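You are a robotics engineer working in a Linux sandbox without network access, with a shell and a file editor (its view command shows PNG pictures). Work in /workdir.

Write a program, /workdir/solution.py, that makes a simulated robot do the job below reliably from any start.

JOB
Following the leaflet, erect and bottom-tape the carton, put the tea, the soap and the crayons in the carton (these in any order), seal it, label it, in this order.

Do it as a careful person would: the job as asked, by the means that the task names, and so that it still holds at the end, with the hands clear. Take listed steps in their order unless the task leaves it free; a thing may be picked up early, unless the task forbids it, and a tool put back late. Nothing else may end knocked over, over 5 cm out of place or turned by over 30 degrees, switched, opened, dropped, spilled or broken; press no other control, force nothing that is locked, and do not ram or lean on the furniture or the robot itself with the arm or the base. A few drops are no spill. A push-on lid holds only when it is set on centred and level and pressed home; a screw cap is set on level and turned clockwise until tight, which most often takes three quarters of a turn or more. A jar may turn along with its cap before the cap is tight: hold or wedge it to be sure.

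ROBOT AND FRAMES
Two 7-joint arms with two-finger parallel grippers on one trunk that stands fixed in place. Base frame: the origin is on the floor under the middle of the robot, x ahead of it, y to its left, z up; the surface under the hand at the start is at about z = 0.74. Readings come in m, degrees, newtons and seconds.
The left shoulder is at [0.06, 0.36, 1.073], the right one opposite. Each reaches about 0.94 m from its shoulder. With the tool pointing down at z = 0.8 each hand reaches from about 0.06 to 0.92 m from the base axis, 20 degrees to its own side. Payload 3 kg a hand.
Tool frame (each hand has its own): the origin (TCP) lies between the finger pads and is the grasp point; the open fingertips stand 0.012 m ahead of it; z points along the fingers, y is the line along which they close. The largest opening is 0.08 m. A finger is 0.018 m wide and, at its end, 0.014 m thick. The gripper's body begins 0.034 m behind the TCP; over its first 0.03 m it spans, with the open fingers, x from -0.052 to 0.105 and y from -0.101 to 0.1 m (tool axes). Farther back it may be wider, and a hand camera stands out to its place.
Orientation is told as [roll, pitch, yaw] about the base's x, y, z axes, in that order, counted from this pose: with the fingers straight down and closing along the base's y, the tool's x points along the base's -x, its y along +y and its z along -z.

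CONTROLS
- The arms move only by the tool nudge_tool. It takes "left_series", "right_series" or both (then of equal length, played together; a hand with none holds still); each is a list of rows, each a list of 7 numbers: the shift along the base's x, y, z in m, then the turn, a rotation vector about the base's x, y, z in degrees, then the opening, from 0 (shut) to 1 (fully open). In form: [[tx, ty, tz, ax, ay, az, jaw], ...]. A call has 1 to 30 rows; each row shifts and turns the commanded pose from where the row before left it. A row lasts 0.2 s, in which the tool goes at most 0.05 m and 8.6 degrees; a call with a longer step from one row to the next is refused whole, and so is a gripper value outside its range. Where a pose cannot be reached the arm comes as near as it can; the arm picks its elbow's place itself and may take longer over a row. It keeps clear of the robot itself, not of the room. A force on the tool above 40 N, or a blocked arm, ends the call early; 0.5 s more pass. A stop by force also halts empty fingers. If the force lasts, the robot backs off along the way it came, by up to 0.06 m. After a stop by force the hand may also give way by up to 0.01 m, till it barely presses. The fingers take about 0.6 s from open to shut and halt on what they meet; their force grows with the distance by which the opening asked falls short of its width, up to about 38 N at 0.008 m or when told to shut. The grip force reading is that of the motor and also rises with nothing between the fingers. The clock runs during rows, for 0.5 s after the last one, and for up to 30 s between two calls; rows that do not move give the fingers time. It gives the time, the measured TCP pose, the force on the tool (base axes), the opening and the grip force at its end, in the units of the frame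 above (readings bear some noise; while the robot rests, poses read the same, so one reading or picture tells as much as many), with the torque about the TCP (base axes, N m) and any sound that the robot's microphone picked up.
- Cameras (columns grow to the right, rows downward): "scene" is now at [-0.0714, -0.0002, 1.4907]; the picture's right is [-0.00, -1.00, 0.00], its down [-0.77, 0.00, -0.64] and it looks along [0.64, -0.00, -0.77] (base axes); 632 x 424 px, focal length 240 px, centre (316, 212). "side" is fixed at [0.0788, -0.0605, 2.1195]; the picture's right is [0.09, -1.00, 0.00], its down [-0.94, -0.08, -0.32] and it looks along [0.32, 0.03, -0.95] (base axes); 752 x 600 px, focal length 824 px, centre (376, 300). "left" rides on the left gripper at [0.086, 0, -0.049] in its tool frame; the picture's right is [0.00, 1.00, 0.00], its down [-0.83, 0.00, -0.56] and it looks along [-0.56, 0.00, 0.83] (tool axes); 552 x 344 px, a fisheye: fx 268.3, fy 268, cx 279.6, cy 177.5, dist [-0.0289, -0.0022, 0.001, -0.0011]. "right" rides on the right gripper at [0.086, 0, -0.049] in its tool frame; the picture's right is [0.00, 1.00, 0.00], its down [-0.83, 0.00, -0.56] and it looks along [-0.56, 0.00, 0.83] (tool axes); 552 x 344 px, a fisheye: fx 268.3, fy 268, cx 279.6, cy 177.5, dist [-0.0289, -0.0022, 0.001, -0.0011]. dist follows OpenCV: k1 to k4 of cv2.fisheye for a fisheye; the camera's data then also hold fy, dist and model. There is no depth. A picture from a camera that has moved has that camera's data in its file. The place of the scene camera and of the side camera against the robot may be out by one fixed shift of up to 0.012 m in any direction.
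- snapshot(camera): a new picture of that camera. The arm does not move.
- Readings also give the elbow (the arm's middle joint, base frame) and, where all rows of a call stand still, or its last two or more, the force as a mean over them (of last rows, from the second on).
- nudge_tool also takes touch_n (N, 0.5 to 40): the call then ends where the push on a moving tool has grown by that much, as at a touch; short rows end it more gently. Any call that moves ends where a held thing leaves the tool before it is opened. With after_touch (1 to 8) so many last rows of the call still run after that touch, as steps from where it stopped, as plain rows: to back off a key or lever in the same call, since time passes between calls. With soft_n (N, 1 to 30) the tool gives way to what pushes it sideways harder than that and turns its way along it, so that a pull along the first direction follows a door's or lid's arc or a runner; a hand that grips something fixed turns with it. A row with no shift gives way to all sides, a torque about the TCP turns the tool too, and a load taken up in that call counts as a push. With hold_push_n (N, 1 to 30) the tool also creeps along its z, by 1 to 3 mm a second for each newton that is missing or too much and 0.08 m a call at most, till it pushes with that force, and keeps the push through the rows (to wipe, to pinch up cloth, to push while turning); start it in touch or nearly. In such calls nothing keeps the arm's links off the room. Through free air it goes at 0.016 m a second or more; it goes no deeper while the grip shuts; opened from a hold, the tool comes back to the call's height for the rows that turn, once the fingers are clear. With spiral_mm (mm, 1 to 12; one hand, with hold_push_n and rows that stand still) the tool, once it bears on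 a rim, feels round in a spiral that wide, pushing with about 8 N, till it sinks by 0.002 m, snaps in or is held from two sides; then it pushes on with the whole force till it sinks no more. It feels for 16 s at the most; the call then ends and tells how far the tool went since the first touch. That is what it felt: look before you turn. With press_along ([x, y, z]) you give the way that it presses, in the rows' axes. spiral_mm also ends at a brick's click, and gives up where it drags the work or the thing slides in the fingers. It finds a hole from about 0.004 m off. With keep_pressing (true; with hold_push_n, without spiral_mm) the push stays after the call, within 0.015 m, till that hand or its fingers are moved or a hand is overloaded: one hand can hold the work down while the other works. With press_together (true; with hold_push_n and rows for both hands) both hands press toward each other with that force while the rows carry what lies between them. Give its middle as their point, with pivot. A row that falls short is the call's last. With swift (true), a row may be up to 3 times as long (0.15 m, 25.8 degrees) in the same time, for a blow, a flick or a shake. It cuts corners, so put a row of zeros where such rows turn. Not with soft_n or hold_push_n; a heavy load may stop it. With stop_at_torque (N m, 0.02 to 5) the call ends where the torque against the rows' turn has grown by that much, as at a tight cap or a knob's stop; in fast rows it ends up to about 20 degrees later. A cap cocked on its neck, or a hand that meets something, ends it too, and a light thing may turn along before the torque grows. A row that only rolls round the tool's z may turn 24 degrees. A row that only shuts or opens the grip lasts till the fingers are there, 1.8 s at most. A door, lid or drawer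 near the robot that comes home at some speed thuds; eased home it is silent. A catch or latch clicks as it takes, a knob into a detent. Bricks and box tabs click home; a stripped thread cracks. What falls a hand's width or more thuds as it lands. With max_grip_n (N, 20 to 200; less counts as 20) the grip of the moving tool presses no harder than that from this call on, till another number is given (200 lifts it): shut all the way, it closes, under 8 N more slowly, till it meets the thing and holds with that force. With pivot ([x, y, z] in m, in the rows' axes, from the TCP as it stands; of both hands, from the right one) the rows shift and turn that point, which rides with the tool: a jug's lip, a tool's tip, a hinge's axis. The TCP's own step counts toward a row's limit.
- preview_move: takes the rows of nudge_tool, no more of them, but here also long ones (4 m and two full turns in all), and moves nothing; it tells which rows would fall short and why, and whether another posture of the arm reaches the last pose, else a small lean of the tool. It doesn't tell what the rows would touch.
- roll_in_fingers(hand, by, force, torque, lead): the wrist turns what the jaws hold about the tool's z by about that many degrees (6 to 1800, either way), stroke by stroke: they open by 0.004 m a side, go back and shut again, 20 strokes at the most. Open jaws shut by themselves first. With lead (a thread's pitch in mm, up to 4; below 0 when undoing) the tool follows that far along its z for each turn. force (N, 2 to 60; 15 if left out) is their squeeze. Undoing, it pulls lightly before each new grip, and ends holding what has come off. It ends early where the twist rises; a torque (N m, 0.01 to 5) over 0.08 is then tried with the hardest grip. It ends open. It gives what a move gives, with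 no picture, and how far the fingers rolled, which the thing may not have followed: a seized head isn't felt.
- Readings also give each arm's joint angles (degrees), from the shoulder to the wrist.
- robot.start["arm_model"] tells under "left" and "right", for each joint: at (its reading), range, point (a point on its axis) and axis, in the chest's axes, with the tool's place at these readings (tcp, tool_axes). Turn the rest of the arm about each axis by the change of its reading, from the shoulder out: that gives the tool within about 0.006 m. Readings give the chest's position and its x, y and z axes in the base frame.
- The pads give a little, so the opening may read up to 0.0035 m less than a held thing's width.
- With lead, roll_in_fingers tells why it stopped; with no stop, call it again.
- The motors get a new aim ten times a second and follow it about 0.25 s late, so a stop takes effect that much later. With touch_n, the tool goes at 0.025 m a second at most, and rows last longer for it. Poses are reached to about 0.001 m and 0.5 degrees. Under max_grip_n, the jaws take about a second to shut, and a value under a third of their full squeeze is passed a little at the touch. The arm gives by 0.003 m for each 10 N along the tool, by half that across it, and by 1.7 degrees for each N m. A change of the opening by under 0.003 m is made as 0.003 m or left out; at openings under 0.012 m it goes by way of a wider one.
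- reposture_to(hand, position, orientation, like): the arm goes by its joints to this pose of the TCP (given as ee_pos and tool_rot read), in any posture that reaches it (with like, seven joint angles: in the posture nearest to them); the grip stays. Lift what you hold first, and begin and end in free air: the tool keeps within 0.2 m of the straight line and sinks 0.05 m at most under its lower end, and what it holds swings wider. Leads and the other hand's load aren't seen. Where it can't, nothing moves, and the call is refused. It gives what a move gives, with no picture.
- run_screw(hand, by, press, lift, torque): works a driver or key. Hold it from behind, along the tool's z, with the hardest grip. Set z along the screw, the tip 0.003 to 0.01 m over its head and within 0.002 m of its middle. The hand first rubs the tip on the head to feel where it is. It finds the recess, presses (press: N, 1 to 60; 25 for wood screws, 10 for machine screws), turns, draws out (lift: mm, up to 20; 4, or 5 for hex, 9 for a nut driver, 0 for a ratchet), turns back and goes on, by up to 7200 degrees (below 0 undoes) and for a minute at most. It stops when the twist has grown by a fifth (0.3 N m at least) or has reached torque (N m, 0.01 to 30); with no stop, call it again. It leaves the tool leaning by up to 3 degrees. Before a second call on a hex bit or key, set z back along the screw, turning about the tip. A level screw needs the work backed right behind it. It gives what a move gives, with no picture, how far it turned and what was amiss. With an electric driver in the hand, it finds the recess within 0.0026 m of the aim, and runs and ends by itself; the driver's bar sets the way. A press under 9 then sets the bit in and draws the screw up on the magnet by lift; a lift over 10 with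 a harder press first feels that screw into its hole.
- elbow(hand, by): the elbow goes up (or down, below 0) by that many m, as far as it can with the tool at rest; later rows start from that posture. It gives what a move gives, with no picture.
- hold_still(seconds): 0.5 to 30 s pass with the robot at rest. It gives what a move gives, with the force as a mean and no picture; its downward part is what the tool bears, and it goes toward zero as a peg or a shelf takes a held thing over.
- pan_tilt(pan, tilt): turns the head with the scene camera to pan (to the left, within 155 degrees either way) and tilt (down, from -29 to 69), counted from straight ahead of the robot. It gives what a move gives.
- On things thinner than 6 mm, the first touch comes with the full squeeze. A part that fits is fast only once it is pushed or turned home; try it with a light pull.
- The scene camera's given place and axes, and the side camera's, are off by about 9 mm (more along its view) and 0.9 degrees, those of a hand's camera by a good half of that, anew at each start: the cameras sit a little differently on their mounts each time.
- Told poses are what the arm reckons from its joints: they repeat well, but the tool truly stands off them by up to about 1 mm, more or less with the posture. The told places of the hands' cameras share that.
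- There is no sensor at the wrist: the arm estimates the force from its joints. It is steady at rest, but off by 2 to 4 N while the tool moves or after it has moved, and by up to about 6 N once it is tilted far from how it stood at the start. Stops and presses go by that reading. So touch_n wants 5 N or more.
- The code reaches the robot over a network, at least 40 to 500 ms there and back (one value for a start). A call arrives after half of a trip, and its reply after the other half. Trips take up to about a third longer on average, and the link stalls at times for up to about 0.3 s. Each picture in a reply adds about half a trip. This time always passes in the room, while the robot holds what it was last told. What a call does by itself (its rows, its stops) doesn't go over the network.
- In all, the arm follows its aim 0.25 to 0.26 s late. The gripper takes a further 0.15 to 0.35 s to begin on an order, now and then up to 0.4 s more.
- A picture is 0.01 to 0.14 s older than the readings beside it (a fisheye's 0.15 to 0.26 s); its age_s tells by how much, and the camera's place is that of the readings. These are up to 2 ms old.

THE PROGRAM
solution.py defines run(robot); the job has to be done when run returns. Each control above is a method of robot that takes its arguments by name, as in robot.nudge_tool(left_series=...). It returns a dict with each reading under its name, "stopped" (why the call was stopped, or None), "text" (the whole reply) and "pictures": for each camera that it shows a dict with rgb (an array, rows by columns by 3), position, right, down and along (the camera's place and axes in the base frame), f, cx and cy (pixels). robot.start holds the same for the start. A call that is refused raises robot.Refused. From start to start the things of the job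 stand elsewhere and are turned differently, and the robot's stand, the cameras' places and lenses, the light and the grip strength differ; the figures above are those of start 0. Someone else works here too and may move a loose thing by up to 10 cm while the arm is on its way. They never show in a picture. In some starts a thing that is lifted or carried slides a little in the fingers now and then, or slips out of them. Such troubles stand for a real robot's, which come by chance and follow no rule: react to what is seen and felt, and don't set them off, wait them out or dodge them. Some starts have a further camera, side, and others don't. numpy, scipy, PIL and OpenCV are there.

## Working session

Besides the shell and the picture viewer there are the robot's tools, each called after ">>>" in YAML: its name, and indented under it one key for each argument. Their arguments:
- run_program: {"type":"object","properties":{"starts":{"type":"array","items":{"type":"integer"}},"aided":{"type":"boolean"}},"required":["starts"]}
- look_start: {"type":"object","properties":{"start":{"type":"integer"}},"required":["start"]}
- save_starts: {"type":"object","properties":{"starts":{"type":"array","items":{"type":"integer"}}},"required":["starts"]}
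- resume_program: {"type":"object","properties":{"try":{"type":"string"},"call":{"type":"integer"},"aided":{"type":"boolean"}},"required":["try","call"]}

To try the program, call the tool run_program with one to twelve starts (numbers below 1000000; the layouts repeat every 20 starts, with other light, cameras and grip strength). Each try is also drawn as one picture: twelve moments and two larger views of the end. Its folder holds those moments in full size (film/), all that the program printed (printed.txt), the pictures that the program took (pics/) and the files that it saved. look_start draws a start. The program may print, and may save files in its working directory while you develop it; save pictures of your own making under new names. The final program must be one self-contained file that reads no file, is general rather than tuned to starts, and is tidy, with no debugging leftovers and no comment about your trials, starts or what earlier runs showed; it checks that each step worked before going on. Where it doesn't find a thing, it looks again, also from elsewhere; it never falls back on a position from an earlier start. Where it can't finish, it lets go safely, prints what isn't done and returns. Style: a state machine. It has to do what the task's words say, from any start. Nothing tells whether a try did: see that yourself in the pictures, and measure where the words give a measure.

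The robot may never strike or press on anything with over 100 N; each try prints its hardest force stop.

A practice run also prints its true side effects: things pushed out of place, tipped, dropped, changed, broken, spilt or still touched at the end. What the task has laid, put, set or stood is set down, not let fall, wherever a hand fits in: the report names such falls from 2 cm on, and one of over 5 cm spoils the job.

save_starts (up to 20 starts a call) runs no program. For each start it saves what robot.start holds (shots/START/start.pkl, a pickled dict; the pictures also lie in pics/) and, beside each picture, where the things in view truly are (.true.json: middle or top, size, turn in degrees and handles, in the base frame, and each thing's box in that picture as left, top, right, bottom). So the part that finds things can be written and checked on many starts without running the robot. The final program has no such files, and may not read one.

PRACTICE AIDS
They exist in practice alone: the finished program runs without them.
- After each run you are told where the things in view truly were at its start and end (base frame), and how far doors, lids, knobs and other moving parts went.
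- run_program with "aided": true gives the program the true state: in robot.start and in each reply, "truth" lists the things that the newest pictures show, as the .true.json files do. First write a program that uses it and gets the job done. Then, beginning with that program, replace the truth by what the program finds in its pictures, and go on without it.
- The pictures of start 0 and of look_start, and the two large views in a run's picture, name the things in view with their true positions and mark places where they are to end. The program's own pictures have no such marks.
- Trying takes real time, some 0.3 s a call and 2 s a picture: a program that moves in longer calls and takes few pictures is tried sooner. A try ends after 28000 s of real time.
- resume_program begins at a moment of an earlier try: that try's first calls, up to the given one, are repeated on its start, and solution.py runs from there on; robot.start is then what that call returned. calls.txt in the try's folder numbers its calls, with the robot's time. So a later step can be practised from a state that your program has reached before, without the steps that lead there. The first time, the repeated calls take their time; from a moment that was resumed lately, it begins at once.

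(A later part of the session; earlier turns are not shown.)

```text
truly, parts that move: carton back bottom flap turns from 90 (shut) to 0 (open) degrees: 0 at the start, -82.6 to 90.5 on the way, 90.3 at the end; carton left bottom flap turns from 90 (shut) to 0 (open) degrees: 0 at the start, 0 to 113.3 on the way, 90 at the end; carton front bottom flap turns from 90 (shut) to 0 (open) degrees: 0 at the start, -74.5 to 91 on the way, 90.3 at the end; carton back wall turns from 90 (shut) to 0 (open) degrees: 178 at the start, 45.2 to 178 on the way, 92.3 at the end; carton left wall turns from 90 (shut) to 0 (open) degrees: 2 at the start, 2 to 134.8 on the way, 87.7 at the end; carton right bottom flap turns from 90 (shut) to 0 (open) degrees: -0 at the start, -0 to 107.9 on the way, 90 at the end; carton right wall turns from 90 (shut) to 0 (open) degrees: 2 at the start, 2 to 134.8 on the way, 87.7 at the end; carton left top flap turns from 90 (shut) to 0 (open) degrees: 0 at the start, -1.1 to 0 on the way, -1 at the end
tape the left hand cannot reach its pose
144 tape <run_path>.Trouble: the left hand cannot reach its pose

start 24: the program ran to its end; ended at 887 s after 343 calls; force stops 0; side effects: none; picture: runs/064_start24/film.png
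truly, at the start (base frame, m): carton middle [0.558, 0.39, 0.742], turned 0.0 degrees; tea middle [0.534, 0.15, 0.77], turned 125.0 degrees; carton inside top [0.559, 0.345, 0.813], turned 0.0 degrees; soap middle [0.57, 0.039, 0.757], turned -109.0 degrees; crayons middle [0.454, -0.15, 0.754], turned 48.0 degrees; return waybill middle [0.602, -0.144, 0.815], turned -65.0 degrees; carton left top flap middle [0.528, 0.472, 0.748], turned to 0.0 degrees (shut 90.0, open 0.0); carton left wall middle [0.528, 0.389, 0.748], turned to 2.0 degrees (shut 90.0, open 0.0); carton front top flap middle [0.558, 0.476, 0.742], turned to 0.0 degrees (shut 90.0, open 0.0); carton left bottom flap middle [0.529, 0.307, 0.748], turned to 0.0 degrees (shut 90.0, open 0.0); label feeder middle [0.626, -0.132, 0.777], turned -65.0 degrees; carton front bottom flap middle [0.559, 0.303, 0.742], turned to 0.0 degrees (shut 90.0, open 0.0); carton back top flap middle [0.698, 0.477, 0.751], turned to 0.0 degrees (shut 90.0, open 0.0); carton back wall middle [0.698, 0.391, 0.751], turned to 178.0 degrees (shut 90.0, open 0.0); red tape gun middle [0.648, 0.632, 0.769], turned 2.0 degrees; carton back bottom flap middle [0.699, 0.304, 0.751], turned to 0.0 degrees (shut 90.0, open 0.0)
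truly, at the end (base frame, m): carton middle [0.511, 0.2, 0.792], turned -10.0 degrees; tea middle [0.449, 0.139, 0.777], turned -100.0 degrees; carton inside top [0.498, 0.129, 0.748], turned -10.0 degrees; soap middle [0.536, 0.124, 0.764], turned -102.0 degrees; crayons middle [0.543, 0.124, 0.795], turned 80.0 degrees; return waybill middle [0.502, 0.165, 0.845], turned 80.0 degrees
truly, parts that move: carton left top flap turns from 90 (shut) to 0 (open) degrees: 0 at the start, -1 to 109 on the way, 89.9 at the end; carton left wall turns from 90 (shut) to 0 (open) degrees: 2 at the start, 2 to 134.8 on the way, 87.3 at the end; carton front top flap turns from 90 (shut) to 0 (open) degrees: 0 at the start, -116.2 to 90.9 on the way, 90.2 at the end; carton left bottom flap turns from 90 (shut) to 0 (open) degrees: 0 at the start, 0 to 113.3 on the way, 89.7 at the end; carton front bottom flap turns from 90 (shut) to 0 (open) degrees: 0 at the start, -75.3 to 91 on the way, 90 at the end; carton back top flap turns from 90 (shut) to 0 (open) degrees: 0 at the start, -116.2 to 90.3 on the way, 90.2 at the end; carton back wall turns from 90 (shut) to 0 (open) degrees: 178 at the start, 45.2 to 178 on the way, 92.7 at the end; carton back bottom flap turns from 90 (shut) to 0 (open) degrees: 0 at the start, -82.5 to 90.4 on the way, 90 at the end

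start 26: the program ran to its end; ended at 231 s after 98 calls; force stops 0; side effects: return box front bottom is still touched; picture: runs/064_start26/film.png
truly, at the start (base frame, m): tea middle [0.306, -0.112, 0.77], turned 101.0 degrees; carton inside top [0.393, 0.232, 0.813], turned -111.0 degrees; soap middle [0.299, -0.223, 0.757], turned -1.0 degrees; crayons middle [0.378, -0.338, 0.754], turned 12.0 degrees; return waybill middle [0.505, -0.139, 0.815], turned -93.0 degrees; carton left wall middle [0.446, 0.244, 0.748], turned to 2.0 degrees (shut 90.0, open 0.0); carton left top flap middle [0.522, 0.214, 0.748], turned to 0.0 degrees (shut 90.0, open 0.0); carton front top flap middle [0.515, 0.184, 0.742], turned to 0.0 degrees (shut 90.0, open 0.0); carton left bottom flap middle [0.369, 0.274, 0.748], turned to 0.0 degrees (shut 90.0, open 0.0); carton front bottom flap middle [0.354, 0.247, 0.742], turned to 0.0 degrees (shut 90.0, open 0.0); red tape gun middle [0.458, 0.442, 0.769], turned -1.0 degrees; label feeder middle [0.532, -0.14, 0.777], turned -93.0 degrees; carton back wall middle [0.384, 0.085, 0.751], turned to 178.0 degrees (shut 90.0, open 0.0); carton back top flap middle [0.464, 0.054, 0.751], turned to 0.0 degrees (shut 90.0, open 0.0); carton back bottom flap middle [0.303, 0.117, 0.751], turned to 0.0 degrees (shut 90.0, open 0.0); carton right wall middle [0.373, 0.057, 0.744], turned to 2.0 degrees (shut 90.0, open 0.0)
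truly, at the end (base frame, m): carton middle [0.404, 0.2, 0.861], turned 144.0 degrees; tea middle [0.306, -0.112, 0.77], turned 101.0 degrees; carton inside top [0.361, 0.142, 0.906], turned 144.0 degrees; soap middle [0.299, -0.223, 0.757], turned -1.0 degrees; crayons middle [0.378, -0.338, 0.754], turned 12.0 degrees; return waybill middle [0.505, -0.139, 0.815], turned -93.0 degrees; carton front bottom flap middle [0.383, 0.171, 0.912], turned to 90.4 degrees (shut 90.0, open 0.0); carton left bottom flap middle [0.413, 0.106, 0.907], turned to 92.2 degrees (shut 90.0, open 0.0); carton right bottom flap middle [0.304, 0.182, 0.907], turned to 91.8 degrees (shut 90.0, open 0.0); carton left wall middle [0.441, 0.084, 0.861], turned to 87.2 degrees (shut 90.0, open 0.0); carton back wall middle [0.314, 0.088, 0.861], turned to 92.8 degrees (shut 90.0, open 0.0); carton back bottom flap middle [0.299, 0.068, 0.937], turned to -44.4 degrees (shut 90.0, open 0.0); carton right wall middle [0.276, 0.204, 0.861], turned to 87.2 degrees (shut 90.0, open 0.0); carton front top flap middle [0.403, 0.2, 0.775], turned to 1.5 degrees (shut 90.0, open 0.0); carton left top flap middle [0.442, 0.084, 0.779], turned to -1.1 degrees (shut 90.0, open 0.0); carton back top flap middle [0.316, 0.091, 0.775], turned to 5.3 degrees (shut 90.0, open 0.0)
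truly, parts that move: carton left wall turns from 90 (shut) to 0 (open) degrees: 2 at the start, 2 to 134.5 on the way, 87.2 at the end; carton left top flap turns from 90 (shut) to 0 (open) degrees: 0 at the start, -1.2 to 0 on the way, -1.1 at the end; carton front top flap turns from 90 (shut) to 0 (open) degrees: 0 at the start, 0 to 3.9 on the way, 1.5 at the end; carton left bottom flap turns from 90 (shut) to 0 (open) degrees: 0 at the start, 0 to 114.4 on the way, 92.2 at the end; carton front bottom flap turns from 90 (shut) to 0 (open) degrees: 0 at the start, -75.3 to 91 on the way, 90.4 at the end; carton back wall turns from 90 (shut) to 0 (open) degrees: 178 at the start, 45.5 to 178 on the way, 92.8 at the end; carton back top flap turns from 90 (shut) to 0 (open) degrees: 0 at the start, -0.1 to 6.4 on the way, 5.3 at the end; carton back bottom flap turns from 90 (shut) to 0 (open) degrees: 0 at the start, -81.8 to 0 on the way, -44.4 at the end
fold_sides the right hand cannot reach its pose
98 fold_sides <run_path>.Trouble: the right hand cannot reach its pose

start 28: the program ran to its end; ended at 710 s after 314 calls; force stops 0; side effects: return gun is still touched; picture: runs/064_start28/film.png
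truly, at the start (base frame, m): carton middle [0.484, 0.354, 0.742], turned -3.0 degrees; tea middle [0.412, -0.183, 0.77], turned 117.0 degrees; carton inside top [0.482, 0.309, 0.813], turned -3.0 degrees; soap middle [0.493, 0.098, 0.757], turned -126.0 degrees; crayons middle [0.385, 0.07, 0.754], turned 18.0 degrees; return waybill middle [0.538, -0.064, 0.815], turned -108.0 degrees; carton left top flap middle [0.458, 0.438, 0.748], turned to 0.0 degrees (shut 90.0, open 0.0); carton left wall middle [0.454, 0.355, 0.748], turned to 2.0 degrees (shut 90.0, open 0.0); carton front top flap middle [0.488, 0.44, 0.742], turned to 0.0 degrees (shut 90.0, open 0.0); label feeder middle [0.563, -0.072, 0.777], turned -108.0 degrees; carton left bottom flap middle [0.45, 0.273, 0.748], turned to 0.0 degrees (shut 90.0, open 0.0); carton front bottom flap middle [0.48, 0.268, 0.742], turned to 0.0 degrees (shut 90.0, open 0.0); red tape gun middle [0.569, 0.573, 0.769], turned 10.0 degrees; carton back top flap middle [0.628, 0.433, 0.751], turned to 0.0 degrees (shut 90.0, open 0.0); carton back wall middle [0.624, 0.347, 0.751], turned to 178.0 degrees (shut 90.0, open 0.0); carton back bottom flap middle [0.62, 0.261, 0.751], turned to 0.0 degrees (shut 90.0, open 0.0)
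truly, at the end (base frame, m): carton middle [0.475, 0.235, 0.792], turned -20.0 degrees; tea middle [0.403, 0.185, 0.777], turned -109.0 degrees; carton inside top [0.451, 0.167, 0.748], turned -20.0 degrees; soap middle [0.49, 0.154, 0.764], turned -110.0 degrees; crayons middle [0.493, 0.154, 0.795], turned -110.0 degrees; return waybill middle [0.538, -0.064, 0.815], turned -108.0 degrees; red tape gun middle [0.504, 0.426, 1.102], turned -22.0 degrees; carton left top flap middle [0.392, 0.19, 0.839], turned to 90.0 degrees (shut 90.0, open 0.0); carton back top flap middle [0.444, 0.131, 0.843], turned to 90.3 degrees (shut 90.0, open 0.0); carton front top flap middle [0.463, 0.201, 0.843], turned to 90.3 degrees (shut 90.0, open 0.0); carton left wall middle [0.357, 0.2, 0.792], turned to 87.6 degrees (shut 90.0, open 0.0); carton back wall middle [0.432, 0.098, 0.792], turned to 92.4 degrees (shut 90.0, open 0.0); carton left bottom flap middle [0.392, 0.19, 0.745], turned to 89.7 degrees (shut 90.0, open 0.0); carton back bottom flap middle [0.444, 0.131, 0.742], turned to 90.0 degrees (shut 90.0, open 0.0); carton front bottom flap middle [0.463, 0.201, 0.742], turned to 90.0 degrees (shut 90.0, open 0.0); carton right wall middle [0.549, 0.132, 0.792], turned to 87.6 degrees (shut 90.0, open 0.0)
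truly, parts that move: carton left top flap turns from 90 (shut) to 0 (open) degrees: 0 at the start, -1.3 to 110 on the way, 90 at the end; carton left wall turns from 90 (shut) to 0 (open) degrees: 2 at the start, 2 to 135 on the way, 87.6 at the end; carton front top flap turns from 90 (shut) to 0 (open) degrees: 0 at the start, -117 to 90.9 on the way, 90.3 at the end; carton left bottom flap turns from 90 (shut) to 0 (open) degrees: 0 at the start, 0 to 113.5 on the way, 89.7 at the end; carton front bottom flap turns from 90 (shut) to 0 (open) degrees: 0 at the start, -76.1 to 91 on the way, 90 at the end; carton back top flap turns from 90 (shut) to 0 (open) degrees: 0 at the start, -117 to 90.3 on the way, 90.3 at the end; carton back wall turns from 90 (shut) to 0 (open) degrees: 178 at the start, 45 to 178 on the way, 92.4 at the end; carton back bottom flap turns from 90 (shut) to 0 (open) degrees: 0 at the start, -82.2 to 90.5 on the way, 90 at the end
pack the tea has been moved
314 return_gun Refused: row 1 steps farther than a row can; nothing moved

start 31: the program ran to its end; ended at 515 s after 235 calls; force stops 1, the hardest at 40 N; side effects: none; picture: runs/064_start31/film.png
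truly, at the start (base frame, m): tea middle [0.57, 0.043, 0.77], turned 74.0 degrees; carton inside top [0.509, 0.436, 0.813], turned -124.0 degrees; soap middle [0.445, -0.042, 0.757], turned -42.0 degrees; crayons middle [0.564, -0.207, 0.754], turned -105.0 degrees; return waybill middle [0.586, -0.089, 0.815], turned -92.0 degrees; carton back bottom flap middle [0.396, 0.344, 0.751], turned to 0.0 degrees (shut 90.0, open 0.0); label feeder middle [0.613, -0.089, 0.777], turned -92.0 degrees; carton right bottom flap middle [0.382, 0.317, 0.744], turned to -0.0 degrees (shut 90.0, open 0.0); carton back wall middle [0.467, 0.295, 0.751], turned to 178.0 degrees (shut 90.0, open 0.0); carton front bottom flap middle [0.474, 0.46, 0.742], turned to 0.0 degrees (shut 90.0, open 0.0); carton right wall middle [0.45, 0.27, 0.744], turned to 2.0 degrees (shut 90.0, open 0.0); carton left bottom flap middle [0.494, 0.482, 0.748], turned to 0.0 degrees (shut 90.0, open 0.0); carton left wall middle [0.563, 0.436, 0.748], turned to 2.0 degrees (shut 90.0, open 0.0); carton back top flap middle [0.539, 0.247, 0.751], turned to 0.0 degrees (shut 90.0, open 0.0); carton right top flap middle [0.519, 0.224, 0.744], turned to -0.0 degrees (shut 90.0, open 0.0); carton front top flap middle [0.617, 0.363, 0.742], turned to 0.0 degrees (shut 90.0, open 0.0)
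truly, at the end (base frame, m): carton middle [0.433, 0.032, 0.792], turned 0.0 degrees; tea middle [0.384, -0.04, 0.777], turned -91.0 degrees; carton inside top [0.433, -0.04, 0.748], turned 0.0 degrees; soap middle [0.477, -0.04, 0.764], turned -90.0 degrees; crayons middle [0.564, -0.207, 0.754], turned -105.0 degrees; return waybill middle [0.549, -0.092, 0.796], turned -92.0 degrees; label feeder middle [0.612, -0.09, 0.777], turned -91.0 degrees; carton back wall middle [0.439, -0.112, 0.792], turned to 92.6 degrees (shut 90.0, open 0.0); carton back top flap middle [0.439, -0.145, 0.856], turned to -68.2 degrees (shut 90.0, open 0.0); carton right wall middle [0.538, -0.04, 0.792], turned to 87.4 degrees (shut 90.0, open 0.0); carton right bottom flap middle [0.502, -0.042, 0.746], turned to 89.8 degrees (shut 90.0, open 0.0); carton back bottom flap middle [0.439, -0.076, 0.742], turned to 90.1 degrees (shut 90.0, open 0.0); carton right top flap middle [0.538, -0.04, 0.875], turned to -0.8 degrees (shut 90.0, open 0.0); carton front top flap middle [0.433, 0.065, 0.856], turned to -67.8 degrees (shut 90.0, open 0.0); carton left top flap middle [0.334, -0.04, 0.875], turned to -0.7 degrees (shut 90.0, open 0.0); carton front bottom flap middle [0.433, -0.004, 0.742], turned to 90.2 degrees (shut 90.0, open 0.0)
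truly, parts that move: carton back bottom flap turns from 90 (shut) to 0 (open) degrees: 0 at the start, -82.4 to 90.3 on the way, 90.1 at the end; carton right bottom flap turns from 90 (shut) to 0 (open) degrees: -0 at the start, -0 to 107.2 on the way, 89.8 at the end; carton back wall turns from 90 (shut) to 0 (open) degrees: 178 at the start, 45 to 178 on the way, 92.6 at the end; carton front bottom flap turns from 90 (shut) to 0 (open) degrees: 0 at the start, -76.7 to 91 on the way, 90.2 at the end; carton right wall turns from 90 (shut) to 0 (open) degrees: 2 at the start, 2 to 135 on the way, 87.4 at the end; carton left bottom flap turns from 90 (shut) to 0 (open) degrees: 0 at the start, 0 to 114.3 on the way, 89.8 at the end; carton left wall turns from 90 (shut) to 0 (open) degrees: 2 at the start, 2 to 135 on the way, 87.4 at the end; carton back top flap turns from 90 (shut) to 0 (open) degrees: 0 at the start, -117.8 to 5.7 on the way, -68.2 at the end
pack stopped in row 4 (right hand): the force on the tool passed its limit at 40 N (the readings are from after the stop); the commanded pose is now the measured one
235 pack <run_path>.Trouble: stopped in row 4 (right hand): the force on the tool passed its limit at 40 N (the readings are from after the stop); the commanded pose is now the measured one

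start 33: the program ran to its end; ended at 810 s after 328 calls; force stops 1, the hardest at 40 N; side effects: return box back top is still touched; picture: runs/064_start33/film.png
truly, at the start (base frame, m): carton middle [0.638, 0.242, 0.742], turned 93.0 degrees; tea middle [0.61, 0.072, 0.77], turned -47.0 degrees; carton inside top [0.682, 0.245, 0.813], turned 93.0 degrees; soap middle [0.554, -0.193, 0.757], turned 145.0 degrees; crayons middle [0.536, -0.05, 0.754], turned 23.0 degrees; return waybill middle [0.664, -0.109, 0.815], turned -89.0 degrees; label feeder middle [0.691, -0.108, 0.777], turned -89.0 degrees; carton back top flap middle [0.543, 0.377, 0.751], turned to 0.0 degrees (shut 90.0, open 0.0); carton front top flap middle [0.552, 0.237, 0.742], turned to 0.0 degrees (shut 90.0, open 0.0); carton left top flap middle [0.557, 0.207, 0.748], turned to 0.0 degrees (shut 90.0, open 0.0); carton back wall middle [0.63, 0.382, 0.751], turned to 178.0 degrees (shut 90.0, open 0.0); carton left wall middle [0.64, 0.212, 0.748], turned to 2.0 degrees (shut 90.0, open 0.0); carton back bottom flap middle [0.716, 0.387, 0.751], turned to 0.0 degrees (shut 90.0, open 0.0); carton front bottom flap middle [0.724, 0.247, 0.742], turned to 0.0 degrees (shut 90.0, open 0.0); carton left bottom flap middle [0.722, 0.217, 0.748], turned to 0.0 degrees (shut 90.0, open 0.0); red tape gun middle [0.603, 0.587, 0.769], turned 12.0 degrees
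truly, at the end (base frame, m): carton middle [0.516, 0.141, 0.792], turned -4.0 degrees; tea middle [0.462, 0.074, 0.777], turned 86.0 degrees; carton inside top [0.511, 0.07, 0.748], turned -4.0 degrees; soap middle [0.551, 0.066, 0.764], turned 85.0 degrees; crayons middle [0.555, 0.067, 0.795], turned 86.0 degrees; return waybill middle [0.664, -0.109, 0.815], turned -89.0 degrees; label feeder middle [0.691, -0.108, 0.777], turned -89.0 degrees; carton back wall middle [0.511, -0.002, 0.792], turned to 92.6 degrees (shut 90.0, open 0.0); carton back top flap middle [0.514, 0.033, 0.843], turned to 90.3 degrees (shut 90.0, open 0.0); carton back bottom flap middle [0.514, 0.033, 0.742], turned to 90.0 degrees (shut 90.0, open 0.0); carton front top flap middle [0.513, 0.106, 0.843], turned to 90.3 degrees (shut 90.0, open 0.0); carton left top flap middle [0.448, 0.076, 0.839], turned to 90.0 degrees (shut 90.0, open 0.0); carton front bottom flap middle [0.513, 0.106, 0.742], turned to 90.0 degrees (shut 90.0, open 0.0); carton left bottom flap middle [0.448, 0.076, 0.745], turned to 89.7 degrees (shut 90.0, open 0.0); carton left wall middle [0.412, 0.077, 0.792], turned to 87.4 degrees (shut 90.0, open 0.0)
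truly, parts that move: carton back top flap turns from 90 (shut) to 0 (open) degrees: 0 at the start, -115 to 90.3 on the way, 90.3 at the end; carton front top flap turns from 90 (shut) to 0 (open) degrees: 0 at the start, -117.4 to 90.9 on the way, 90.3 at the end; carton left top flap turns from 90 (shut) to 0 (open) degrees: 0 at the start, -1.1 to 110 on the way, 90 at the end; carton back wall turns from 90 (shut) to 0 (open) degrees: 178 at the start, 45.1 to 178 on the way, 92.6 at the end; carton left wall turns from 90 (shut) to 0 (open) degrees: 2 at the start, 2 to 134.9 on the way, 87.4 at the end; carton back bottom flap turns from 90 (shut) to 0 (open) degrees: 0 at the start, -81.9 to 90.5 on the way, 90 at the end; carton front bottom flap turns from 90 (shut) to 0 (open) degrees: 0 at the start, -76.4 to 91 on the way, 90 at the end; carton left bottom flap turns from 90 (shut) to 0 (open) degrees: 0 at the start, 0 to 111.9 on the way, 89.7 at the end
make_room the crayons has been moved
take_label stopped in row 23 (right hand): the force on the tool passed its limit at 40 N (the readings are from after the stop); the commanded pose is now the measured one
328 take_label <run_path>.Trouble: stopped in row 23 (right hand): the force on the tool passed its limit at 40 N (the readings are from after the stop); the commanded pose is now the measured one

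start 35: the program ran to its end; ended at 472 s after 210 calls; force stops 0; side effects: none; picture: runs/064_start35/film.png
truly, at the start (base frame, m): tea middle [0.499, -0.058, 0.77], turned 86.0 degrees; carton inside top [0.496, 0.282, 0.813], turned -141.0 degrees; soap middle [0.364, -0.069, 0.757], turned -91.0 degrees; crayons middle [0.354, -0.272, 0.754], turned -43.0 degrees; return waybill middle [0.582, -0.202, 0.815], turned -72.0 degrees; label feeder middle [0.608, -0.194, 0.777], turned -72.0 degrees; carton left bottom flap middle [0.496, 0.33, 0.748], turned to 0.0 degrees (shut 90.0, open 0.0); carton front bottom flap middle [0.47, 0.314, 0.742], turned to 0.0 degrees (shut 90.0, open 0.0); carton left wall middle [0.548, 0.266, 0.748], turned to 2.0 degrees (shut 90.0, open 0.0); carton back bottom flap middle [0.361, 0.226, 0.751], turned to 0.0 degrees (shut 90.0, open 0.0); carton back wall middle [0.416, 0.159, 0.751], turned to 178.0 degrees (shut 90.0, open 0.0); carton left top flap middle [0.6, 0.202, 0.748], turned to 0.0 degrees (shut 90.0, open 0.0); carton right bottom flap middle [0.34, 0.204, 0.744], turned to -0.0 degrees (shut 90.0, open 0.0); carton front top flap middle [0.579, 0.18, 0.742], turned to 0.0 degrees (shut 90.0, open 0.0); red tape gun middle [0.497, 0.483, 0.769], turned 12.0 degrees; carton right wall middle [0.392, 0.14, 0.744], turned to 2.0 degrees (shut 90.0, open 0.0)
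truly, at the end (base frame, m): carton middle [0.397, 0.011, 0.792], turned 0.0 degrees; tea middle [0.729, -0.12, 0.77], turned 60.0 degrees; carton inside top [0.397, -0.061, 0.748], turned 0.0 degrees; soap middle [0.761, -0.241, 0.757], turned 30.0 degrees; crayons middle [0.69, -0.01, 0.754], turned -120.0 degrees; return waybill middle [0.582, -0.202, 0.815], turned -72.0 degrees; carton back top flap middle [0.403, -0.132, 0.879], turned to 1.3 degrees (shut 90.0, open 0.0); carton front top flap middle [0.397, 0.01, 0.879], turned to 0.6 degrees (shut 90.0, open 0.0); carton left top flap middle [0.298, -0.061, 0.875], turned to -0.7 degrees (shut 90.0, open 0.0); carton right top flap middle [0.502, -0.061, 0.875], turned to 0.4 degrees (shut 90.0, open 0.0); carton back wall middle [0.403, -0.133, 0.792], turned to 92.7 degrees (shut 90.0, open 0.0); carton left wall middle [0.298, -0.061, 0.792], turned to 87.3 degrees (shut 90.0, open 0.0); carton right wall middle [0.502, -0.061, 0.792], turned to 87.3 degrees (shut 90.0, open 0.0); carton back bottom flap middle [0.403, -0.097, 0.742], turned to 90.2 degrees (shut 90.0, open 0.0); carton front bottom flap middle [0.397, -0.025, 0.742], turned to 90.2 degrees (shut 90.0, open 0.0); carton right bottom flap middle [0.466, -0.063, 0.746], turned to 89.9 degrees (shut 90.0, open 0.0)
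truly, parts that move: carton left bottom flap turns from 90 (shut) to 0 (open) degrees: 0 at the start, 0 to 113.6 on the way, 89.9 at the end; carton front bottom flap turns from 90 (shut) to 0 (open) degrees: 0 at the start, -77.1 to 91 on the way, 90.2 at the end; carton left wall turns from 90 (shut) to 0 (open) degrees: 2 at the start, 2 to 134.5 on the way, 87.3 at the end; carton back bottom flap turns from 90 (shut) to 0 (open) degrees: 0 at the start, -81.6 to 90.3 on the way, 90.2 at the end; carton back wall turns from 90 (shut) to 0 (open) degrees: 178 at the start, 45.5 to 178 on the way, 92.7 at the end; carton left top flap turns from 90 (shut) to 0 (open) degrees: 0 at the start, -0.8 to 0 on the way, -0.7 at the end; carton right bottom flap turns from 90 (shut) to 0 (open) degrees: -0 at the start, -0 to 107.6 on the way, 89.9 at the end; carton front top flap turns from 90 (shut) to 0 (open) degrees: 0 at the start, 0 to 4.2 on the way, 0.6 at the end
210 turn_over Refused: row 1 steps farther than a row can; nothing moved

start 37: the program ran to its end; ended at 90 s after 54 calls; force stops 1, the hardest at 40 N; side effects: return box left is still touched; picture: runs/064_start37/film.png
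truly, at the start (base frame, m): tea middle [0.497, -0.058, 0.77], turned 77.0 degrees; carton inside top [0.344, 0.238, 0.813], turned -99.0 degrees; soap middle [0.341, -0.126, 0.757], turned 133.0 degrees; crayons middle [0.335, -0.311, 0.754], turned -4.0 degrees; return waybill middle [0.507, -0.213, 0.815], turned -102.0 degrees; label feeder middle [0.533, -0.219, 0.777], turned -102.0 degrees; leaflet middle [0.722, 0.163, 0.873], turned -96.0 degrees; carton left top flap middle [0.474, 0.248, 0.748], turned to 0.0 degrees (shut 90.0, open 0.0); carton front top flap middle [0.474, 0.218, 0.742], turned to 0.0 degrees (shut 90.0, open 0.0); carton left wall middle [0.393, 0.261, 0.748], turned to 2.0 degrees (shut 90.0, open 0.0); red tape gun middle [0.451, 0.509, 0.769], turned 3.0 degrees; carton back top flap middle [0.452, 0.08, 0.751], turned to 0.0 degrees (shut 90.0, open 0.0); carton right top flap middle [0.444, 0.051, 0.744], turned to -0.0 degrees (shut 90.0, open 0.0); carton left bottom flap middle [0.311, 0.273, 0.748], turned to 0.0 degrees (shut 90.0, open 0.0); carton back wall middle [0.367, 0.093, 0.751], turned to 178.0 degrees (shut 90.0, open 0.0); carton front bottom flap middle [0.303, 0.244, 0.742], turned to 0.0 degrees (shut 90.0, open 0.0)
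truly, at the end (base frame, m): tea middle [0.661, -0.14, 0.77], turned 120.0 degrees; carton inside top [0.344, 0.235, 0.813], turned -99.0 degrees; soap middle [0.661, -0.291, 0.757], turned -150.0 degrees; crayons middle [0.74, -0.219, 0.754], turned 30.0 degrees; return waybill middle [0.507, -0.213, 0.815], turned -102.0 degrees; carton back wall middle [0.367, 0.09, 0.751], turned to 178.0 degrees (shut 90.0, open 0.0); carton left wall middle [0.393, 0.258, 0.748], turned to 2.0 degrees (shut 90.0, open 0.0); carton right wall middle [0.363, 0.06, 0.744], turned to 2.0 degrees (shut 90.0, open 0.0); carton back top flap middle [0.453, 0.077, 0.751], turned to 0.0 degrees (shut 90.0, open 0.0); carton front top flap middle [0.474, 0.215, 0.742], turned to 0.1 degrees (shut 90.0, open 0.0); carton back bottom flap middle [0.282, 0.103, 0.751], turned to 0.0 degrees (shut 90.0, open 0.0); carton front bottom flap middle [0.303, 0.241, 0.742], turned to 0.1 degrees (shut 90.0, open 0.0); carton left top flap middle [0.474, 0.245, 0.748], turned to 0.0 degrees (shut 90.0, open 0.0); carton left bottom flap middle [0.311, 0.27, 0.748], turned to 0.0 degrees (shut 90.0, open 0.0); carton right bottom flap middle [0.281, 0.072, 0.744], turned to 0.0 degrees (shut 90.0, open 0.0); leaflet middle [0.722, 0.163, 0.873], turned -96.0 degrees
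truly, parts that move: carton left top flap turns from 90 (shut) to 0 (open) degrees: 0 at the start, 0 to 0 on the way, 0 at the end; carton front top flap turns from 90 (shut) to 0 (open) degrees: 0 at the start, 0 to 0.1 on the way, 0.1 at the end; carton left wall turns from 90 (shut) to 0 (open) degrees: 2 at the start, 2 to 2 on the way, 2 at the end; carton back top flap turns from 90 (shut) to 0 (open) degrees: 0 at the start, 0 to 0 on the way, 0 at the end; carton right top flap turns from 90 (shut) to 0 (open) degrees: -0 at the start, -0 to -0 on the way, -0 at the end; carton left bottom flap turns from 90 (shut) to 0 (open) degrees: 0 at the start, 0 to 0 on the way, 0 at the end; carton back wall turns from 90 (shut) to 0 (open) degrees: 178 at the start, 178 to 178 on the way, 178 at the end; carton front bottom flap turns from 90 (shut) to 0 (open) degrees: 0 at the start, 0 to 0.1 on the way, 0.1 at the end
lay_out stopped in row 3 (left hand): the force on the tool passed its limit at 40 N (the readings are from after the stop); the commanded pose is now the measured one
54 lay_out <run_path>.Trouble: stopped in row 3 (left hand): the force on the tool passed its limit at 40 N (the readings are from after the stop); the commanded pose is now the measured one

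start 39: the program ran to its end; ended at 182 s after 68 calls; force stops 0; side effects: none; picture: runs/064_start39/film.png
truly, at the start (base frame, m): tea middle [0.355, 0.012, 0.77], turned 58.0 degrees; carton inside top [0.413, 0.331, 0.813], turned -110.0 degrees; soap middle [0.573, -0.003, 0.757], turned 156.0 degrees; crayons middle [0.342, -0.205, 0.754], turned 17.0 degrees; return waybill middle [0.496, -0.146, 0.815], turned -108.0 degrees; carton left wall middle [0.465, 0.345, 0.748], turned to 2.0 degrees (shut 90.0, open 0.0); carton left bottom flap middle [0.388, 0.372, 0.748], turned to 0.0 degrees (shut 90.0, open 0.0); carton front bottom flap middle [0.374, 0.345, 0.742], turned to 0.0 degrees (shut 90.0, open 0.0); carton left top flap middle [0.543, 0.317, 0.748], turned to 0.0 degrees (shut 90.0, open 0.0); carton front top flap middle [0.537, 0.287, 0.742], turned to 0.0 degrees (shut 90.0, open 0.0); carton back wall middle [0.409, 0.184, 0.751], turned to 178.0 degrees (shut 90.0, open 0.0); carton back bottom flap middle [0.327, 0.213, 0.751], turned to 0.0 degrees (shut 90.0, open 0.0); label feeder middle [0.521, -0.154, 0.777], turned -108.0 degrees; carton back top flap middle [0.49, 0.156, 0.751], turned to 0.0 degrees (shut 90.0, open 0.0); carton right wall middle [0.398, 0.156, 0.744], turned to 2.0 degrees (shut 90.0, open 0.0); carton right bottom flap middle [0.321, 0.184, 0.744], turned to -0.0 degrees (shut 90.0, open 0.0)
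truly, at the end (base frame, m): tea middle [0.43, -0.27, 0.77], turned 151.0 degrees; carton inside top [0.413, 0.331, 0.813], turned -110.0 degrees; soap middle [0.573, -0.003, 0.757], turned 156.0 degrees; crayons middle [0.342, -0.205, 0.754], turned 17.0 degrees; return waybill middle [0.496, -0.146, 0.815], turned -108.0 degrees; label feeder middle [0.521, -0.154, 0.777], turned -108.0 degrees; carton right top flap middle [0.476, 0.129, 0.744], turned to -0.0 degrees (shut 90.0, open 0.0); carton back top flap middle [0.49, 0.156, 0.751], turned to 0.0 degrees (shut 90.0, open 0.0); leaflet middle [0.799, 0.167, 0.873], turned -79.0 degrees; carton back wall middle [0.409, 0.184, 0.751], turned to 178.0 degrees (shut 90.0, open 0.0); carton front top flap middle [0.537, 0.287, 0.742], turned to 0.0 degrees (shut 90.0, open 0.0); carton left top flap middle [0.543, 0.317, 0.748], turned to 0.0 degrees (shut 90.0, open 0.0); carton back bottom flap middle [0.327, 0.213, 0.751], turned to 0.0 degrees (shut 90.0, open 0.0); carton left wall middle [0.465, 0.345, 0.748], turned to 2.0 degrees (shut 90.0, open 0.0); carton front bottom flap middle [0.374, 0.345, 0.742], turned to 0.0 degrees (shut 90.0, open 0.0); red tape gun middle [0.473, 0.6, 0.769], turned -4.0 degrees
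truly, parts that move: carton left wall turns from 90 (shut) to 0 (open) degrees: 2 at the start, 2 to 2 on the way, 2 at the end; carton left bottom flap turns from 90 (shut) to 0 (open) degrees: 0 at the start, 0 to 0 on the way, 0 at the end; carton front bottom flap turns from 90 (shut) to 0 (open) degrees: 0 at the start, 0 to 0 on the way, 0 at the end; carton left top flap turns from 90 (shut) to 0 (open) degrees: 0 at the start, 0 to 0 on the way, 0 at the end; carton front top flap turns from 90 (shut) to 0 (open) degrees: 0 at the start, 0 to 0 on the way, 0 at the end; carton back wall turns from 90 (shut) to 0 (open) degrees: 178 at the start, 178 to 178 on the way, 178 at the end; carton back bottom flap turns from 90 (shut) to 0 (open) degrees: 0 at the start, 0 to 0 on the way, 0 at the end; carton back top flap turns from 90 (shut) to 0 (open) degrees: 0 at the start, 0 to 0 on the way, 0 at the end
make_room the right hand cannot reach its pose
make_room the right hand cannot reach its pose
make_room the right hand cannot reach its pose
make_room the right hand cannot reach its pose
make_room the right hand cannot reach its pose
make_room the right hand cannot reach its pose
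make_room the right hand cannot reach its pose
make_room the right hand cannot reach its pose
make_room the right hand cannot reach its pose
stopped at make_room

start 29: the program ran to its end; ended at 107 s after 60 calls; force stops 1, the hardest at 40 N; side effects: return box back is still touched; picture: runs/064_start29/film.png
truly, at the start (base frame, m): tea middle [0.517, -0.103, 0.77], turned -28.0 degrees; carton inside top [0.524, 0.218, 0.813], turned -79.0 degrees; soap middle [0.39, -0.13, 0.757], turned -82.0 degrees; crayons middle [0.483, -0.244, 0.754], turned 70.0 degrees; return waybill middle [0.655, -0.104, 0.815], turned -81.0 degrees; carton left top flap middle [0.643, 0.272, 0.748], turned to 0.0 degrees (shut 90.0, open 0.0); carton left wall middle [0.562, 0.256, 0.748], turned to 2.0 degrees (shut 90.0, open 0.0); carton front top flap middle [0.652, 0.243, 0.742], turned to 0.0 degrees (shut 90.0, open 0.0); carton left bottom flap middle [0.481, 0.241, 0.748], turned to 0.0 degrees (shut 90.0, open 0.0); label feeder middle [0.681, -0.099, 0.777], turned -81.0 degrees; red tape gun middle [0.567, 0.502, 0.769], turned 23.0 degrees; carton front bottom flap middle [0.483, 0.21, 0.742], turned to 0.0 degrees (shut 90.0, open 0.0); carton back top flap middle [0.679, 0.106, 0.751], turned to 0.0 degrees (shut 90.0, open 0.0); carton back wall middle [0.594, 0.089, 0.751], turned to 178.0 degrees (shut 90.0, open 0.0); carton right bottom flap middle [0.519, 0.044, 0.744], turned to -0.0 degrees (shut 90.0, open 0.0); carton back bottom flap middle [0.51, 0.073, 0.751], turned to 0.0 degrees (shut 90.0, open 0.0)
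truly, at the end (base frame, m): carton middle [0.387, 0.039, 0.742], turned -40.0 degrees; tea middle [0.611, -0.301, 0.77], turned -90.0 degrees; carton inside top [0.358, 0.004, 0.813], turned -40.0 degrees; soap middle [0.751, -0.23, 0.757], turned 30.0 degrees; crayons middle [0.4, -0.32, 0.754], turned 90.0 degrees; return waybill middle [0.656, -0.104, 0.815], turned -81.0 degrees; carton back wall middle [0.494, -0.051, 0.751], turned to 178.0 degrees (shut 90.0, open 0.0); carton back top flap middle [0.55, 0.016, 0.751], turned to -0.0 degrees (shut 90.0, open 0.0); carton left wall middle [0.364, 0.058, 0.748], turned to 2.0 degrees (shut 90.0, open 0.0); carton back bottom flap middle [0.439, -0.117, 0.75], turned to 0.4 degrees (shut 90.0, open 0.0); carton front top flap middle [0.442, 0.105, 0.742], turned to 0.1 degrees (shut 90.0, open 0.0); carton front bottom flap middle [0.332, -0.028, 0.742], turned to 0.1 degrees (shut 90.0, open 0.0); carton left top flap middle [0.416, 0.121, 0.748], turned to 0.0 degrees (shut 90.0, open 0.0); carton left bottom flap middle [0.311, -0.005, 0.748], turned to 0.0 degrees (shut 90.0, open 0.0); label feeder middle [0.682, -0.1, 0.777], turned -81.0 degrees; leaflet middle [0.879, 0.097, 0.873], turned -85.0 degrees
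truly, parts that move: carton left top flap turns from 90 (shut) to 0 (open) degrees: 0 at the start, 0 to 0 on the way, 0 at the end; carton left wall turns from 90 (shut) to 0 (open) degrees: 2 at the start, 2 to 2 on the way, 2 at the end; carton front top flap turns from 90 (shut) to 0 (open) degrees: 0 at the start, 0 to 0.1 on the way, 0.1 at the end; carton left bottom flap turns from 90 (shut) to 0 (open) degrees: 0 at the start, 0 to 0 on the way, 0 at the end; carton front bottom flap turns from 90 (shut) to 0 (open) degrees: 0 at the start, 0 to 0.1 on the way, 0.1 at the end; carton back top flap turns from 90 (shut) to 0 (open) degrees: 0 at the start, 0 to 0 on the way, -0 at the end; carton back wall turns from 90 (shut) to 0 (open) degrees: 178 at the start, 178 to 178 on the way, 178 at the end; carton right bottom flap turns from 90 (shut) to 0 (open) degrees: -0 at the start, -0 to -0 on the way, -0 at the end
lay_out stopped in row 4 (left hand): the force on the tool passed its limit at 40 N (the readings are from after the stop); the commanded pose is now the measured one
60 lay_out <run_path>.Trouble: stopped in row 4 (left hand): the force on the tool passed its limit at 40 N (the readings are from after the stop); the commanded pose is now the measured one
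```

```bash
cd /workdir; for d in runs/064_*; do echo $d $(grep "^==" $d/log.txt | tail -1) $(tail -1 $d/log.txt); done
```

```text
runs/064_start20 == tape @264 real 774 cpu 8
runs/064_start21 == take_label @320 real 860 cpu 11
runs/064_start22 == tape @134 real 341 cpu 8
runs/064_start24 == stick_label @323 real 995 cpu 9
runs/064_start26 == fold_sides @90 real 244 cpu 5
runs/064_start28 == return_gun @311 real 829 cpu 10
runs/064_start29 == lay_out @53 real 126 cpu 10
runs/064_start31 == pack @229 real 563 cpu 10
runs/064_start33 == take_label @324 real 941 cpu 14
runs/064_start35 == turn_over @199 real 527 cpu 12
runs/064_start37 == lay_out @46 real 112 cpu 10
runs/064_start39 == make_room @68 real 172 cpu 16
```

```bash
cd /workdir; Q=1 bash L 064_start20 270; Q=1 bash L 064_start21 320;  Q=1 bash L 064_start22 134; Q=1 bash L 064_start26 92;  Q=1 bash L 064_start28 309; Q=1 bash L 064_start29 49
```

```text
/workdir/runs/064_start20
270 tape+10 t686 R F-2,0,15 w71.3 q44,26,-17,115,41,59,-141 
271 tape+10 t687 R F-4,-1,21 w71.3 q44,27,-17,115,41,59,-141 
272 tape+10 t688 R F-5,-1,24 w71.3 q44,27,-17,115,41,59,-141 
273 roll+1 t692 L F0,2,-6 w22.0 q-83,-2,130,162,137,80,-173 
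274 roll+1 t696 L F-7,1,-4 w25.0 q-85,13,130,161,131,64,-185 heard: rip 
275 roll+1 t698 L F1,2,-7 w22.0 q-86,19,132,161,131,57,-179 
276 tape+16 t700 L F0,2,-8 w22.0 q-86,18,131,161,130,58,-179 
277 tape+16 t701 L F0,3,-6 w22.0 q-85,17,131,161,131,60,-179 
278 tape+16 t702 L F1,4,-6 w22.0 q-85,16,130,161,131,61,-180 
279 tape+16 t703 L F0,2,-7 w22.0 q-84,15,130,161,131,62,-180 
280 tape+16 t705 L F-3,2,2 w22.0 q-84,14,129,161,131,63,-180 
281 tape+16 t706 L F-5,2,8 w22.0 q-84,14,129,161,131,63,-180 
282 roll+1 t708 L F-5,0,0 w22.9 q-83,12,128,160,130,64,-182 stopped in row 6 (left hand): the force on the tool passed its limit at 55 N (the readings are from after the stop); the commanded
<run_path>.Trouble: stopped in row 6 (left hand): the force on the tool passed its limit at 55 N (the readings are from after the stop); the commanded pose is now the measured one

real 774 cpu 8
/workdir/runs/064_start21
321 take_label+3 t755 L F1,-2,-2 w80.0 q-118,44,117,115,-24,102,7 
322 take_label+3 elbow t757 L F1,-1,-2 w80.0 q-157,18,140,116,-4,95,-14 R F0,-1,-2 w80.0 q30,-67,0,172,6,63,-27 left hand out of reach, approached as far as the arm can: row 1 
323 take_label+3 repos t762 L F2,-1,-2 w80.0 q0,-14,-20,116,0,95,-20 R F-1,-1,-2 w80.0 q30,-67,0,172,6,63,-27 
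324 pictures_from+3 t767 R F0,-1,0 w80.0 q9,-1,0,136,18,52,25 
   see label (0.541, -0.239) heading -29.0
326 take_label+6 t772 R F-2,-2,-2 w31.6 q25,20,15,125,-49,84,28 stopped in row 23 (right hand): the force on the tool passed its limit at 40 N (the readings are from after the stop); the com
<run_path>.Trouble: stopped in row 23 (right hand): the force on the tool passed its limit at 40 N (the readings are from after the stop); the commanded pose is now the measured one

real 860 cpu 11
/workdir/runs/064_start22
134 take_gun+14 elbow t307 L F4,2,-4 w21.9 q-141,13,112,132,54,115,-140 R F0,-1,1 w79.7 q19,-20,33,130,14,55,-9 left hand out of reach, approached as far as the arm can: row 1 
== tape @134
   see carton ((0.426, 0.199) heading -13.4, 88.0, (88.4, 88.4, 52.8, 52.2), 'bottom')
136 pictures_from+3 t310 R F1,-2,0 w79.7 q27,36,33,50,9,85,-66 
   see slip (0.0023, -0.0006, 0.1231)
138 tape+9 t313 R F0,-2,1 w71.7 q16,31,34,96,15,51,-89 
139 tape+10 t315 R F3,-1,10 w71.3 q18,36,32,98,15,46,-92 
140 tape+10 t316 R F2,0,11 w71.1 q18,36,32,98,15,45,-92 
141 tape+10 t317 R F1,-1,16 w71.1 q18,36,32,98,15,45,-92 
142 tape+10 t318 R F0,-1,20 w71.1 q18,36,32,98,15,45,-92 
143 tape+10 t319 R F0,-1,22 w71.2 q18,36,32,98,15,45,-92 
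144 roll+1 t323 L F3,2,-3 w21.9 q-163,55,136,173,48,91,-126 left hand out of reach, approached as far as the arm can: row 14 (row 14: joint 1, 4 at its end (1 is at the shoulder); short by 0
<run_path>.Trouble: the left hand cannot reach its pose

real 341 cpu 8
/workdir/runs/064_start26
92 fold_sides+5 t214 R F0,2,9 w80.0 q51,13,7,128,-2,38,5 
93 fold_sides+10 t220 L F2,4,6 w0.0 q22,4,-14,144,54,79,27 
94 fold_sides+10 t221 L F0,3,14 w0.0 q22,5,-14,144,54,79,27 
95 fold_sides+8 t228 R F0,-1,-1 w0.0 q83,-40,-18,173,50,-22,89 
96 fold_sides+8 t229 R F0,0,-2 w0.0 q96,-39,-29,173,48,-33,96 right hand out of reach, approached as far as the arm can: row 2 (row 2: joint 4, 6 at its end (1 is at the shoulder); short by 
97 fold_sides+8 elbow t230 L F0,3,16 w0.0 q22,5,-14,144,54,79,27 R F-1,0,-2 w0.0 q96,-39,-29,173,48,-33,96 right hand out of reach, approached as far as the arm can: row 1 
98 fold_sides+10 t231 R F-2,0,-1 w0.0 q97,-39,-29,173,48,-32,96 right hand out of reach, approached as far as the arm can: row 1 (row 1: joint 4, 6 at its end (1 is at the shoulder); short b
<run_path>.Trouble: the right hand cannot reach its pose

real 244 cpu 5
/workdir/runs/064_start28
309 roll+1 t702 L F7,-2,-1 w27.6 q-131,-53,124,104,106,129,-98 heard: snap, rip, snap 
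310 roll+1 t704 L F0,-1,-7 w25.3 q-119,-38,110,113,101,130,-122 
311 tape+28 t705 R F1,1,-1 w24.3 q56,16,1,130,14,14,-25 
== return_gun @311
312 return_gun+3 t710 L F0,-1,-8 w22.0 q-163,-26,123,107,61,144,-208 left hand out of reach, approached as far as the arm can: row 18 (row 18: joint 1, 7 at its end (1 is at the shoulder); s
313 return_gun+3 t710 L F-1,-1,-7 w22.0 q-163,-26,123,107,61,144,-208 left hand out of reach, approached as far as the arm can: row 1 (row 1: joint 1, 7 at its end (1 is at the shoulder); sh
314_tool REFUSED row 1 steps farther than a row can; nothing moved
Refused: row 1 steps farther than a row can; nothing moved

real 829 cpu 10
/workdir/runs/064_start29
49 lay_out+10 t81 R F-1,0,1 w79.9 q0,-20,1,123,11,91,-1 
50 lay_out+11 t85 L F0,-2,1 w79.9 q17,30,3,123,-5,25,10 
51 lay_out+12 t87 L F-4,2,15 w79.9 q16,33,3,123,-5,22,10 
52 lay_out+13 t91 L F-1,1,15 w79.9 q38,33,6,124,-8,23,26 
53 lay_out+14 t92 L F1,0,-1 w79.9 q36,26,7,126,-7,27,24 
== lay_out @53
54 pictures_from+3 t96 L F1,1,0 w79.9 q36,-24,3,151,3,48,-11 R F-1,0,1 w79.9 q17,-32,15,157,12,51,-27 
   see flat (0.443, 0.008) heading -44.8
57 lay_out+10 t100 R F-1,-2,-2 w79.9 q0,-20,1,123,11,91,-1 
58 lay_out+11 t104 L F-2,0,-1 w79.9 q32,27,9,131,-11,22,53 
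59 lay_out+12 t106 L F-4,2,18 w79.7 q33,30,7,130,-12,19,53 
60 lay_out+13 t107 L F-1,2,1 w79.9 q34,31,8,128,-11,21,55 stopped in row 4 (left hand): the force on the tool passed its limit at 40 N (the readings are from after the stop); the commanded p
<run_path>.Trouble: stopped in row 4 (left hand): the force on the tool passed its limit at 40 N (the readings are from after the stop); the commanded pose is now the measured one

real 126 cpu 10
```

```bash
cd /workdir; Q=1 bash L 064_start31 229; Q=1 bash L 064_start35 204;  Q=1 bash L 064_start37 49; Q=1 bash L 064_start39 15 32
```

```text
/workdir/runs/064_start31
230 pictures_from+3 t510 R F1,0,0 w79.6 q23,8,-7,125,9,59,25 
   see good crayons (0.564, -0.207) heading -15.0
   see good crayons (0.564, -0.207) heading -15.0
233 take_good+1 t513 R F1,3,-2 w69.4 q17,22,0,133,52,21,-16 
   see good crayons (0.564, -0.207) heading -15.0
235 take_good+5 t515 R F0,2,-2 w69.4 q14,29,3,130,57,17,-22 stopped in row 4 (right hand): the force on the tool passed its limit at 40 N (the readings are from after the stop); the commande
<run_path>.Trouble: stopped in row 4 (right hand): the force on the tool passed its limit at 40 N (the readings are from after the stop); the commanded pose is now the measured one

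real 563 cpu 10
/workdir/runs/064_start35
204 turn_over+9 t460 L F3,13,2 w79.9 q111,-98,-111,156,-1,3,-14 R F-2,-8,-1 w79.6 q131,-18,-131,153,82,77,-68 
205 turn_over+9 t465 L F1,15,1 w79.9 q133,-82,-107,129,130,-10,-48 R F-2,-9,0 w79.9 q138,-27,-130,151,86,44,12 
206 turn_over+10 t467 L F0,10,8 w79.9 q133,-84,-107,128,129,-10,-48 R F-2,-11,6 w79.9 q139,-28,-131,150,86,43,11 
207 turn_over+11 t468 L F2,1,0 w79.9 q128,-86,-107,130,127,-14,-49 R F-2,5,-1 w79.6 q135,-28,-132,151,81,45,11 
208 pictures_from+3 t471 L F3,0,0 w79.9 q112,-60,-74,130,164,-32,-68 R F-1,4,0 w79.6 q134,44,-139,155,78,96,30 left hand out of reach, approached as far as the arm can: row 11 (row 11: joint
209 pictures_from+3 t472 L F0,2,0 w79.9 q111,-55,-72,131,163,-32,-77 R F0,2,0 w79.6 q134,44,-139,155,77,96,29 left hand out of reach, approached as far as the arm can: row 3 (row 3: joint 5,
210_tool REFUSED row 1 steps farther than a row can; nothing moved
Refused: row 1 steps farther than a row can; nothing moved

real 527 cpu 12
/workdir/runs/064_start37
51 lay_out+10 t83 R F1,0,-1 w80.0 q2,-20,0,123,11,91,0 
52 lay_out+11 t87 L F-1,0,0 w80.0 q0,16,23,156,-38,10,35 
53 lay_out+12 t88 L F-4,2,25 w80.0 q4,20,16,154,-45,7,40 
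54 lay_out+13 t90 L F-1,-1,2 w80.0 q4,20,17,154,-44,8,40 stopped in row 3 (left hand): the force on the tool passed its limit at 40 N (the readings are from after the stop); the commanded po
<run_path>.Trouble: stopped in row 3 (left hand): the force on the tool passed its limit at 40 N (the readings are from after the stop); the commanded pose is now the measured one

real 112 cpu 10
/workdir/runs/064_start39
16 pictures_from+3 t24 R F2,1,0 w80.0 q32,-1,19,139,21,45,68 
   see good tea (0.355, 0.012) heading 148.0
18 take_good+1 t26 R F0,-1,1 w66.0 q33,12,16,142,-8,25,89 
   see good tea (0.355, 0.012) heading 148.0
20 take_good+5 t28 R F0,0,0 w66.0 q36,20,12,141,-14,19,93 
21 take_good+6 t29 R F0,0,0 w48.7 q36,20,12,141,-14,19,94 
22 put_aside+11 t34 R F0,0,0 w48.7 q18,8,-3,158,3,12,-48 
23 put_aside+12 t35 R F0,0,-1 w48.7 q17,11,-3,158,3,10,-49 
24 put_aside+13 t36 R F-1,-1,0 w65.7 q17,11,-3,158,3,10,-49 
25 put_aside+14 t37 R F1,-1,-2 w65.7 q18,-8,-4,159,-1,29,-45 
26 pictures_from+3 t41 R F0,0,0 w79.7 q29,23,7,102,-11,67,-24 
   see good soap (0.573, -0.003) heading 246.0
28 take_good+1 t48 R F0,1,0 w70.7 q92,98,-96,84,73,100,118 right hand out of reach, approached as far as the arm can: row 26 (row 26: joint 2, 7 at its end (1 is at the shoulder); short by 0
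== make_room @28
29 pictures_from+3 t54 R F0,-2,0 w79.7 q98,43,-83,96,30,88,-42 
30 pictures_from+3 t56 R F0,1,1 w79.7 q91,48,-70,101,37,75,-55 
31 pictures_from+3 elbow t58 L F1,1,-2 w80.0 q0,-14,-20,116,0,95,-20 R F-2,0,0 w79.7 q63,26,-32,103,6,66,-36 right hand out of reach, approached as far as the arm can: row 1 
   see good soap (0.573, -0.003) heading 246.0
```

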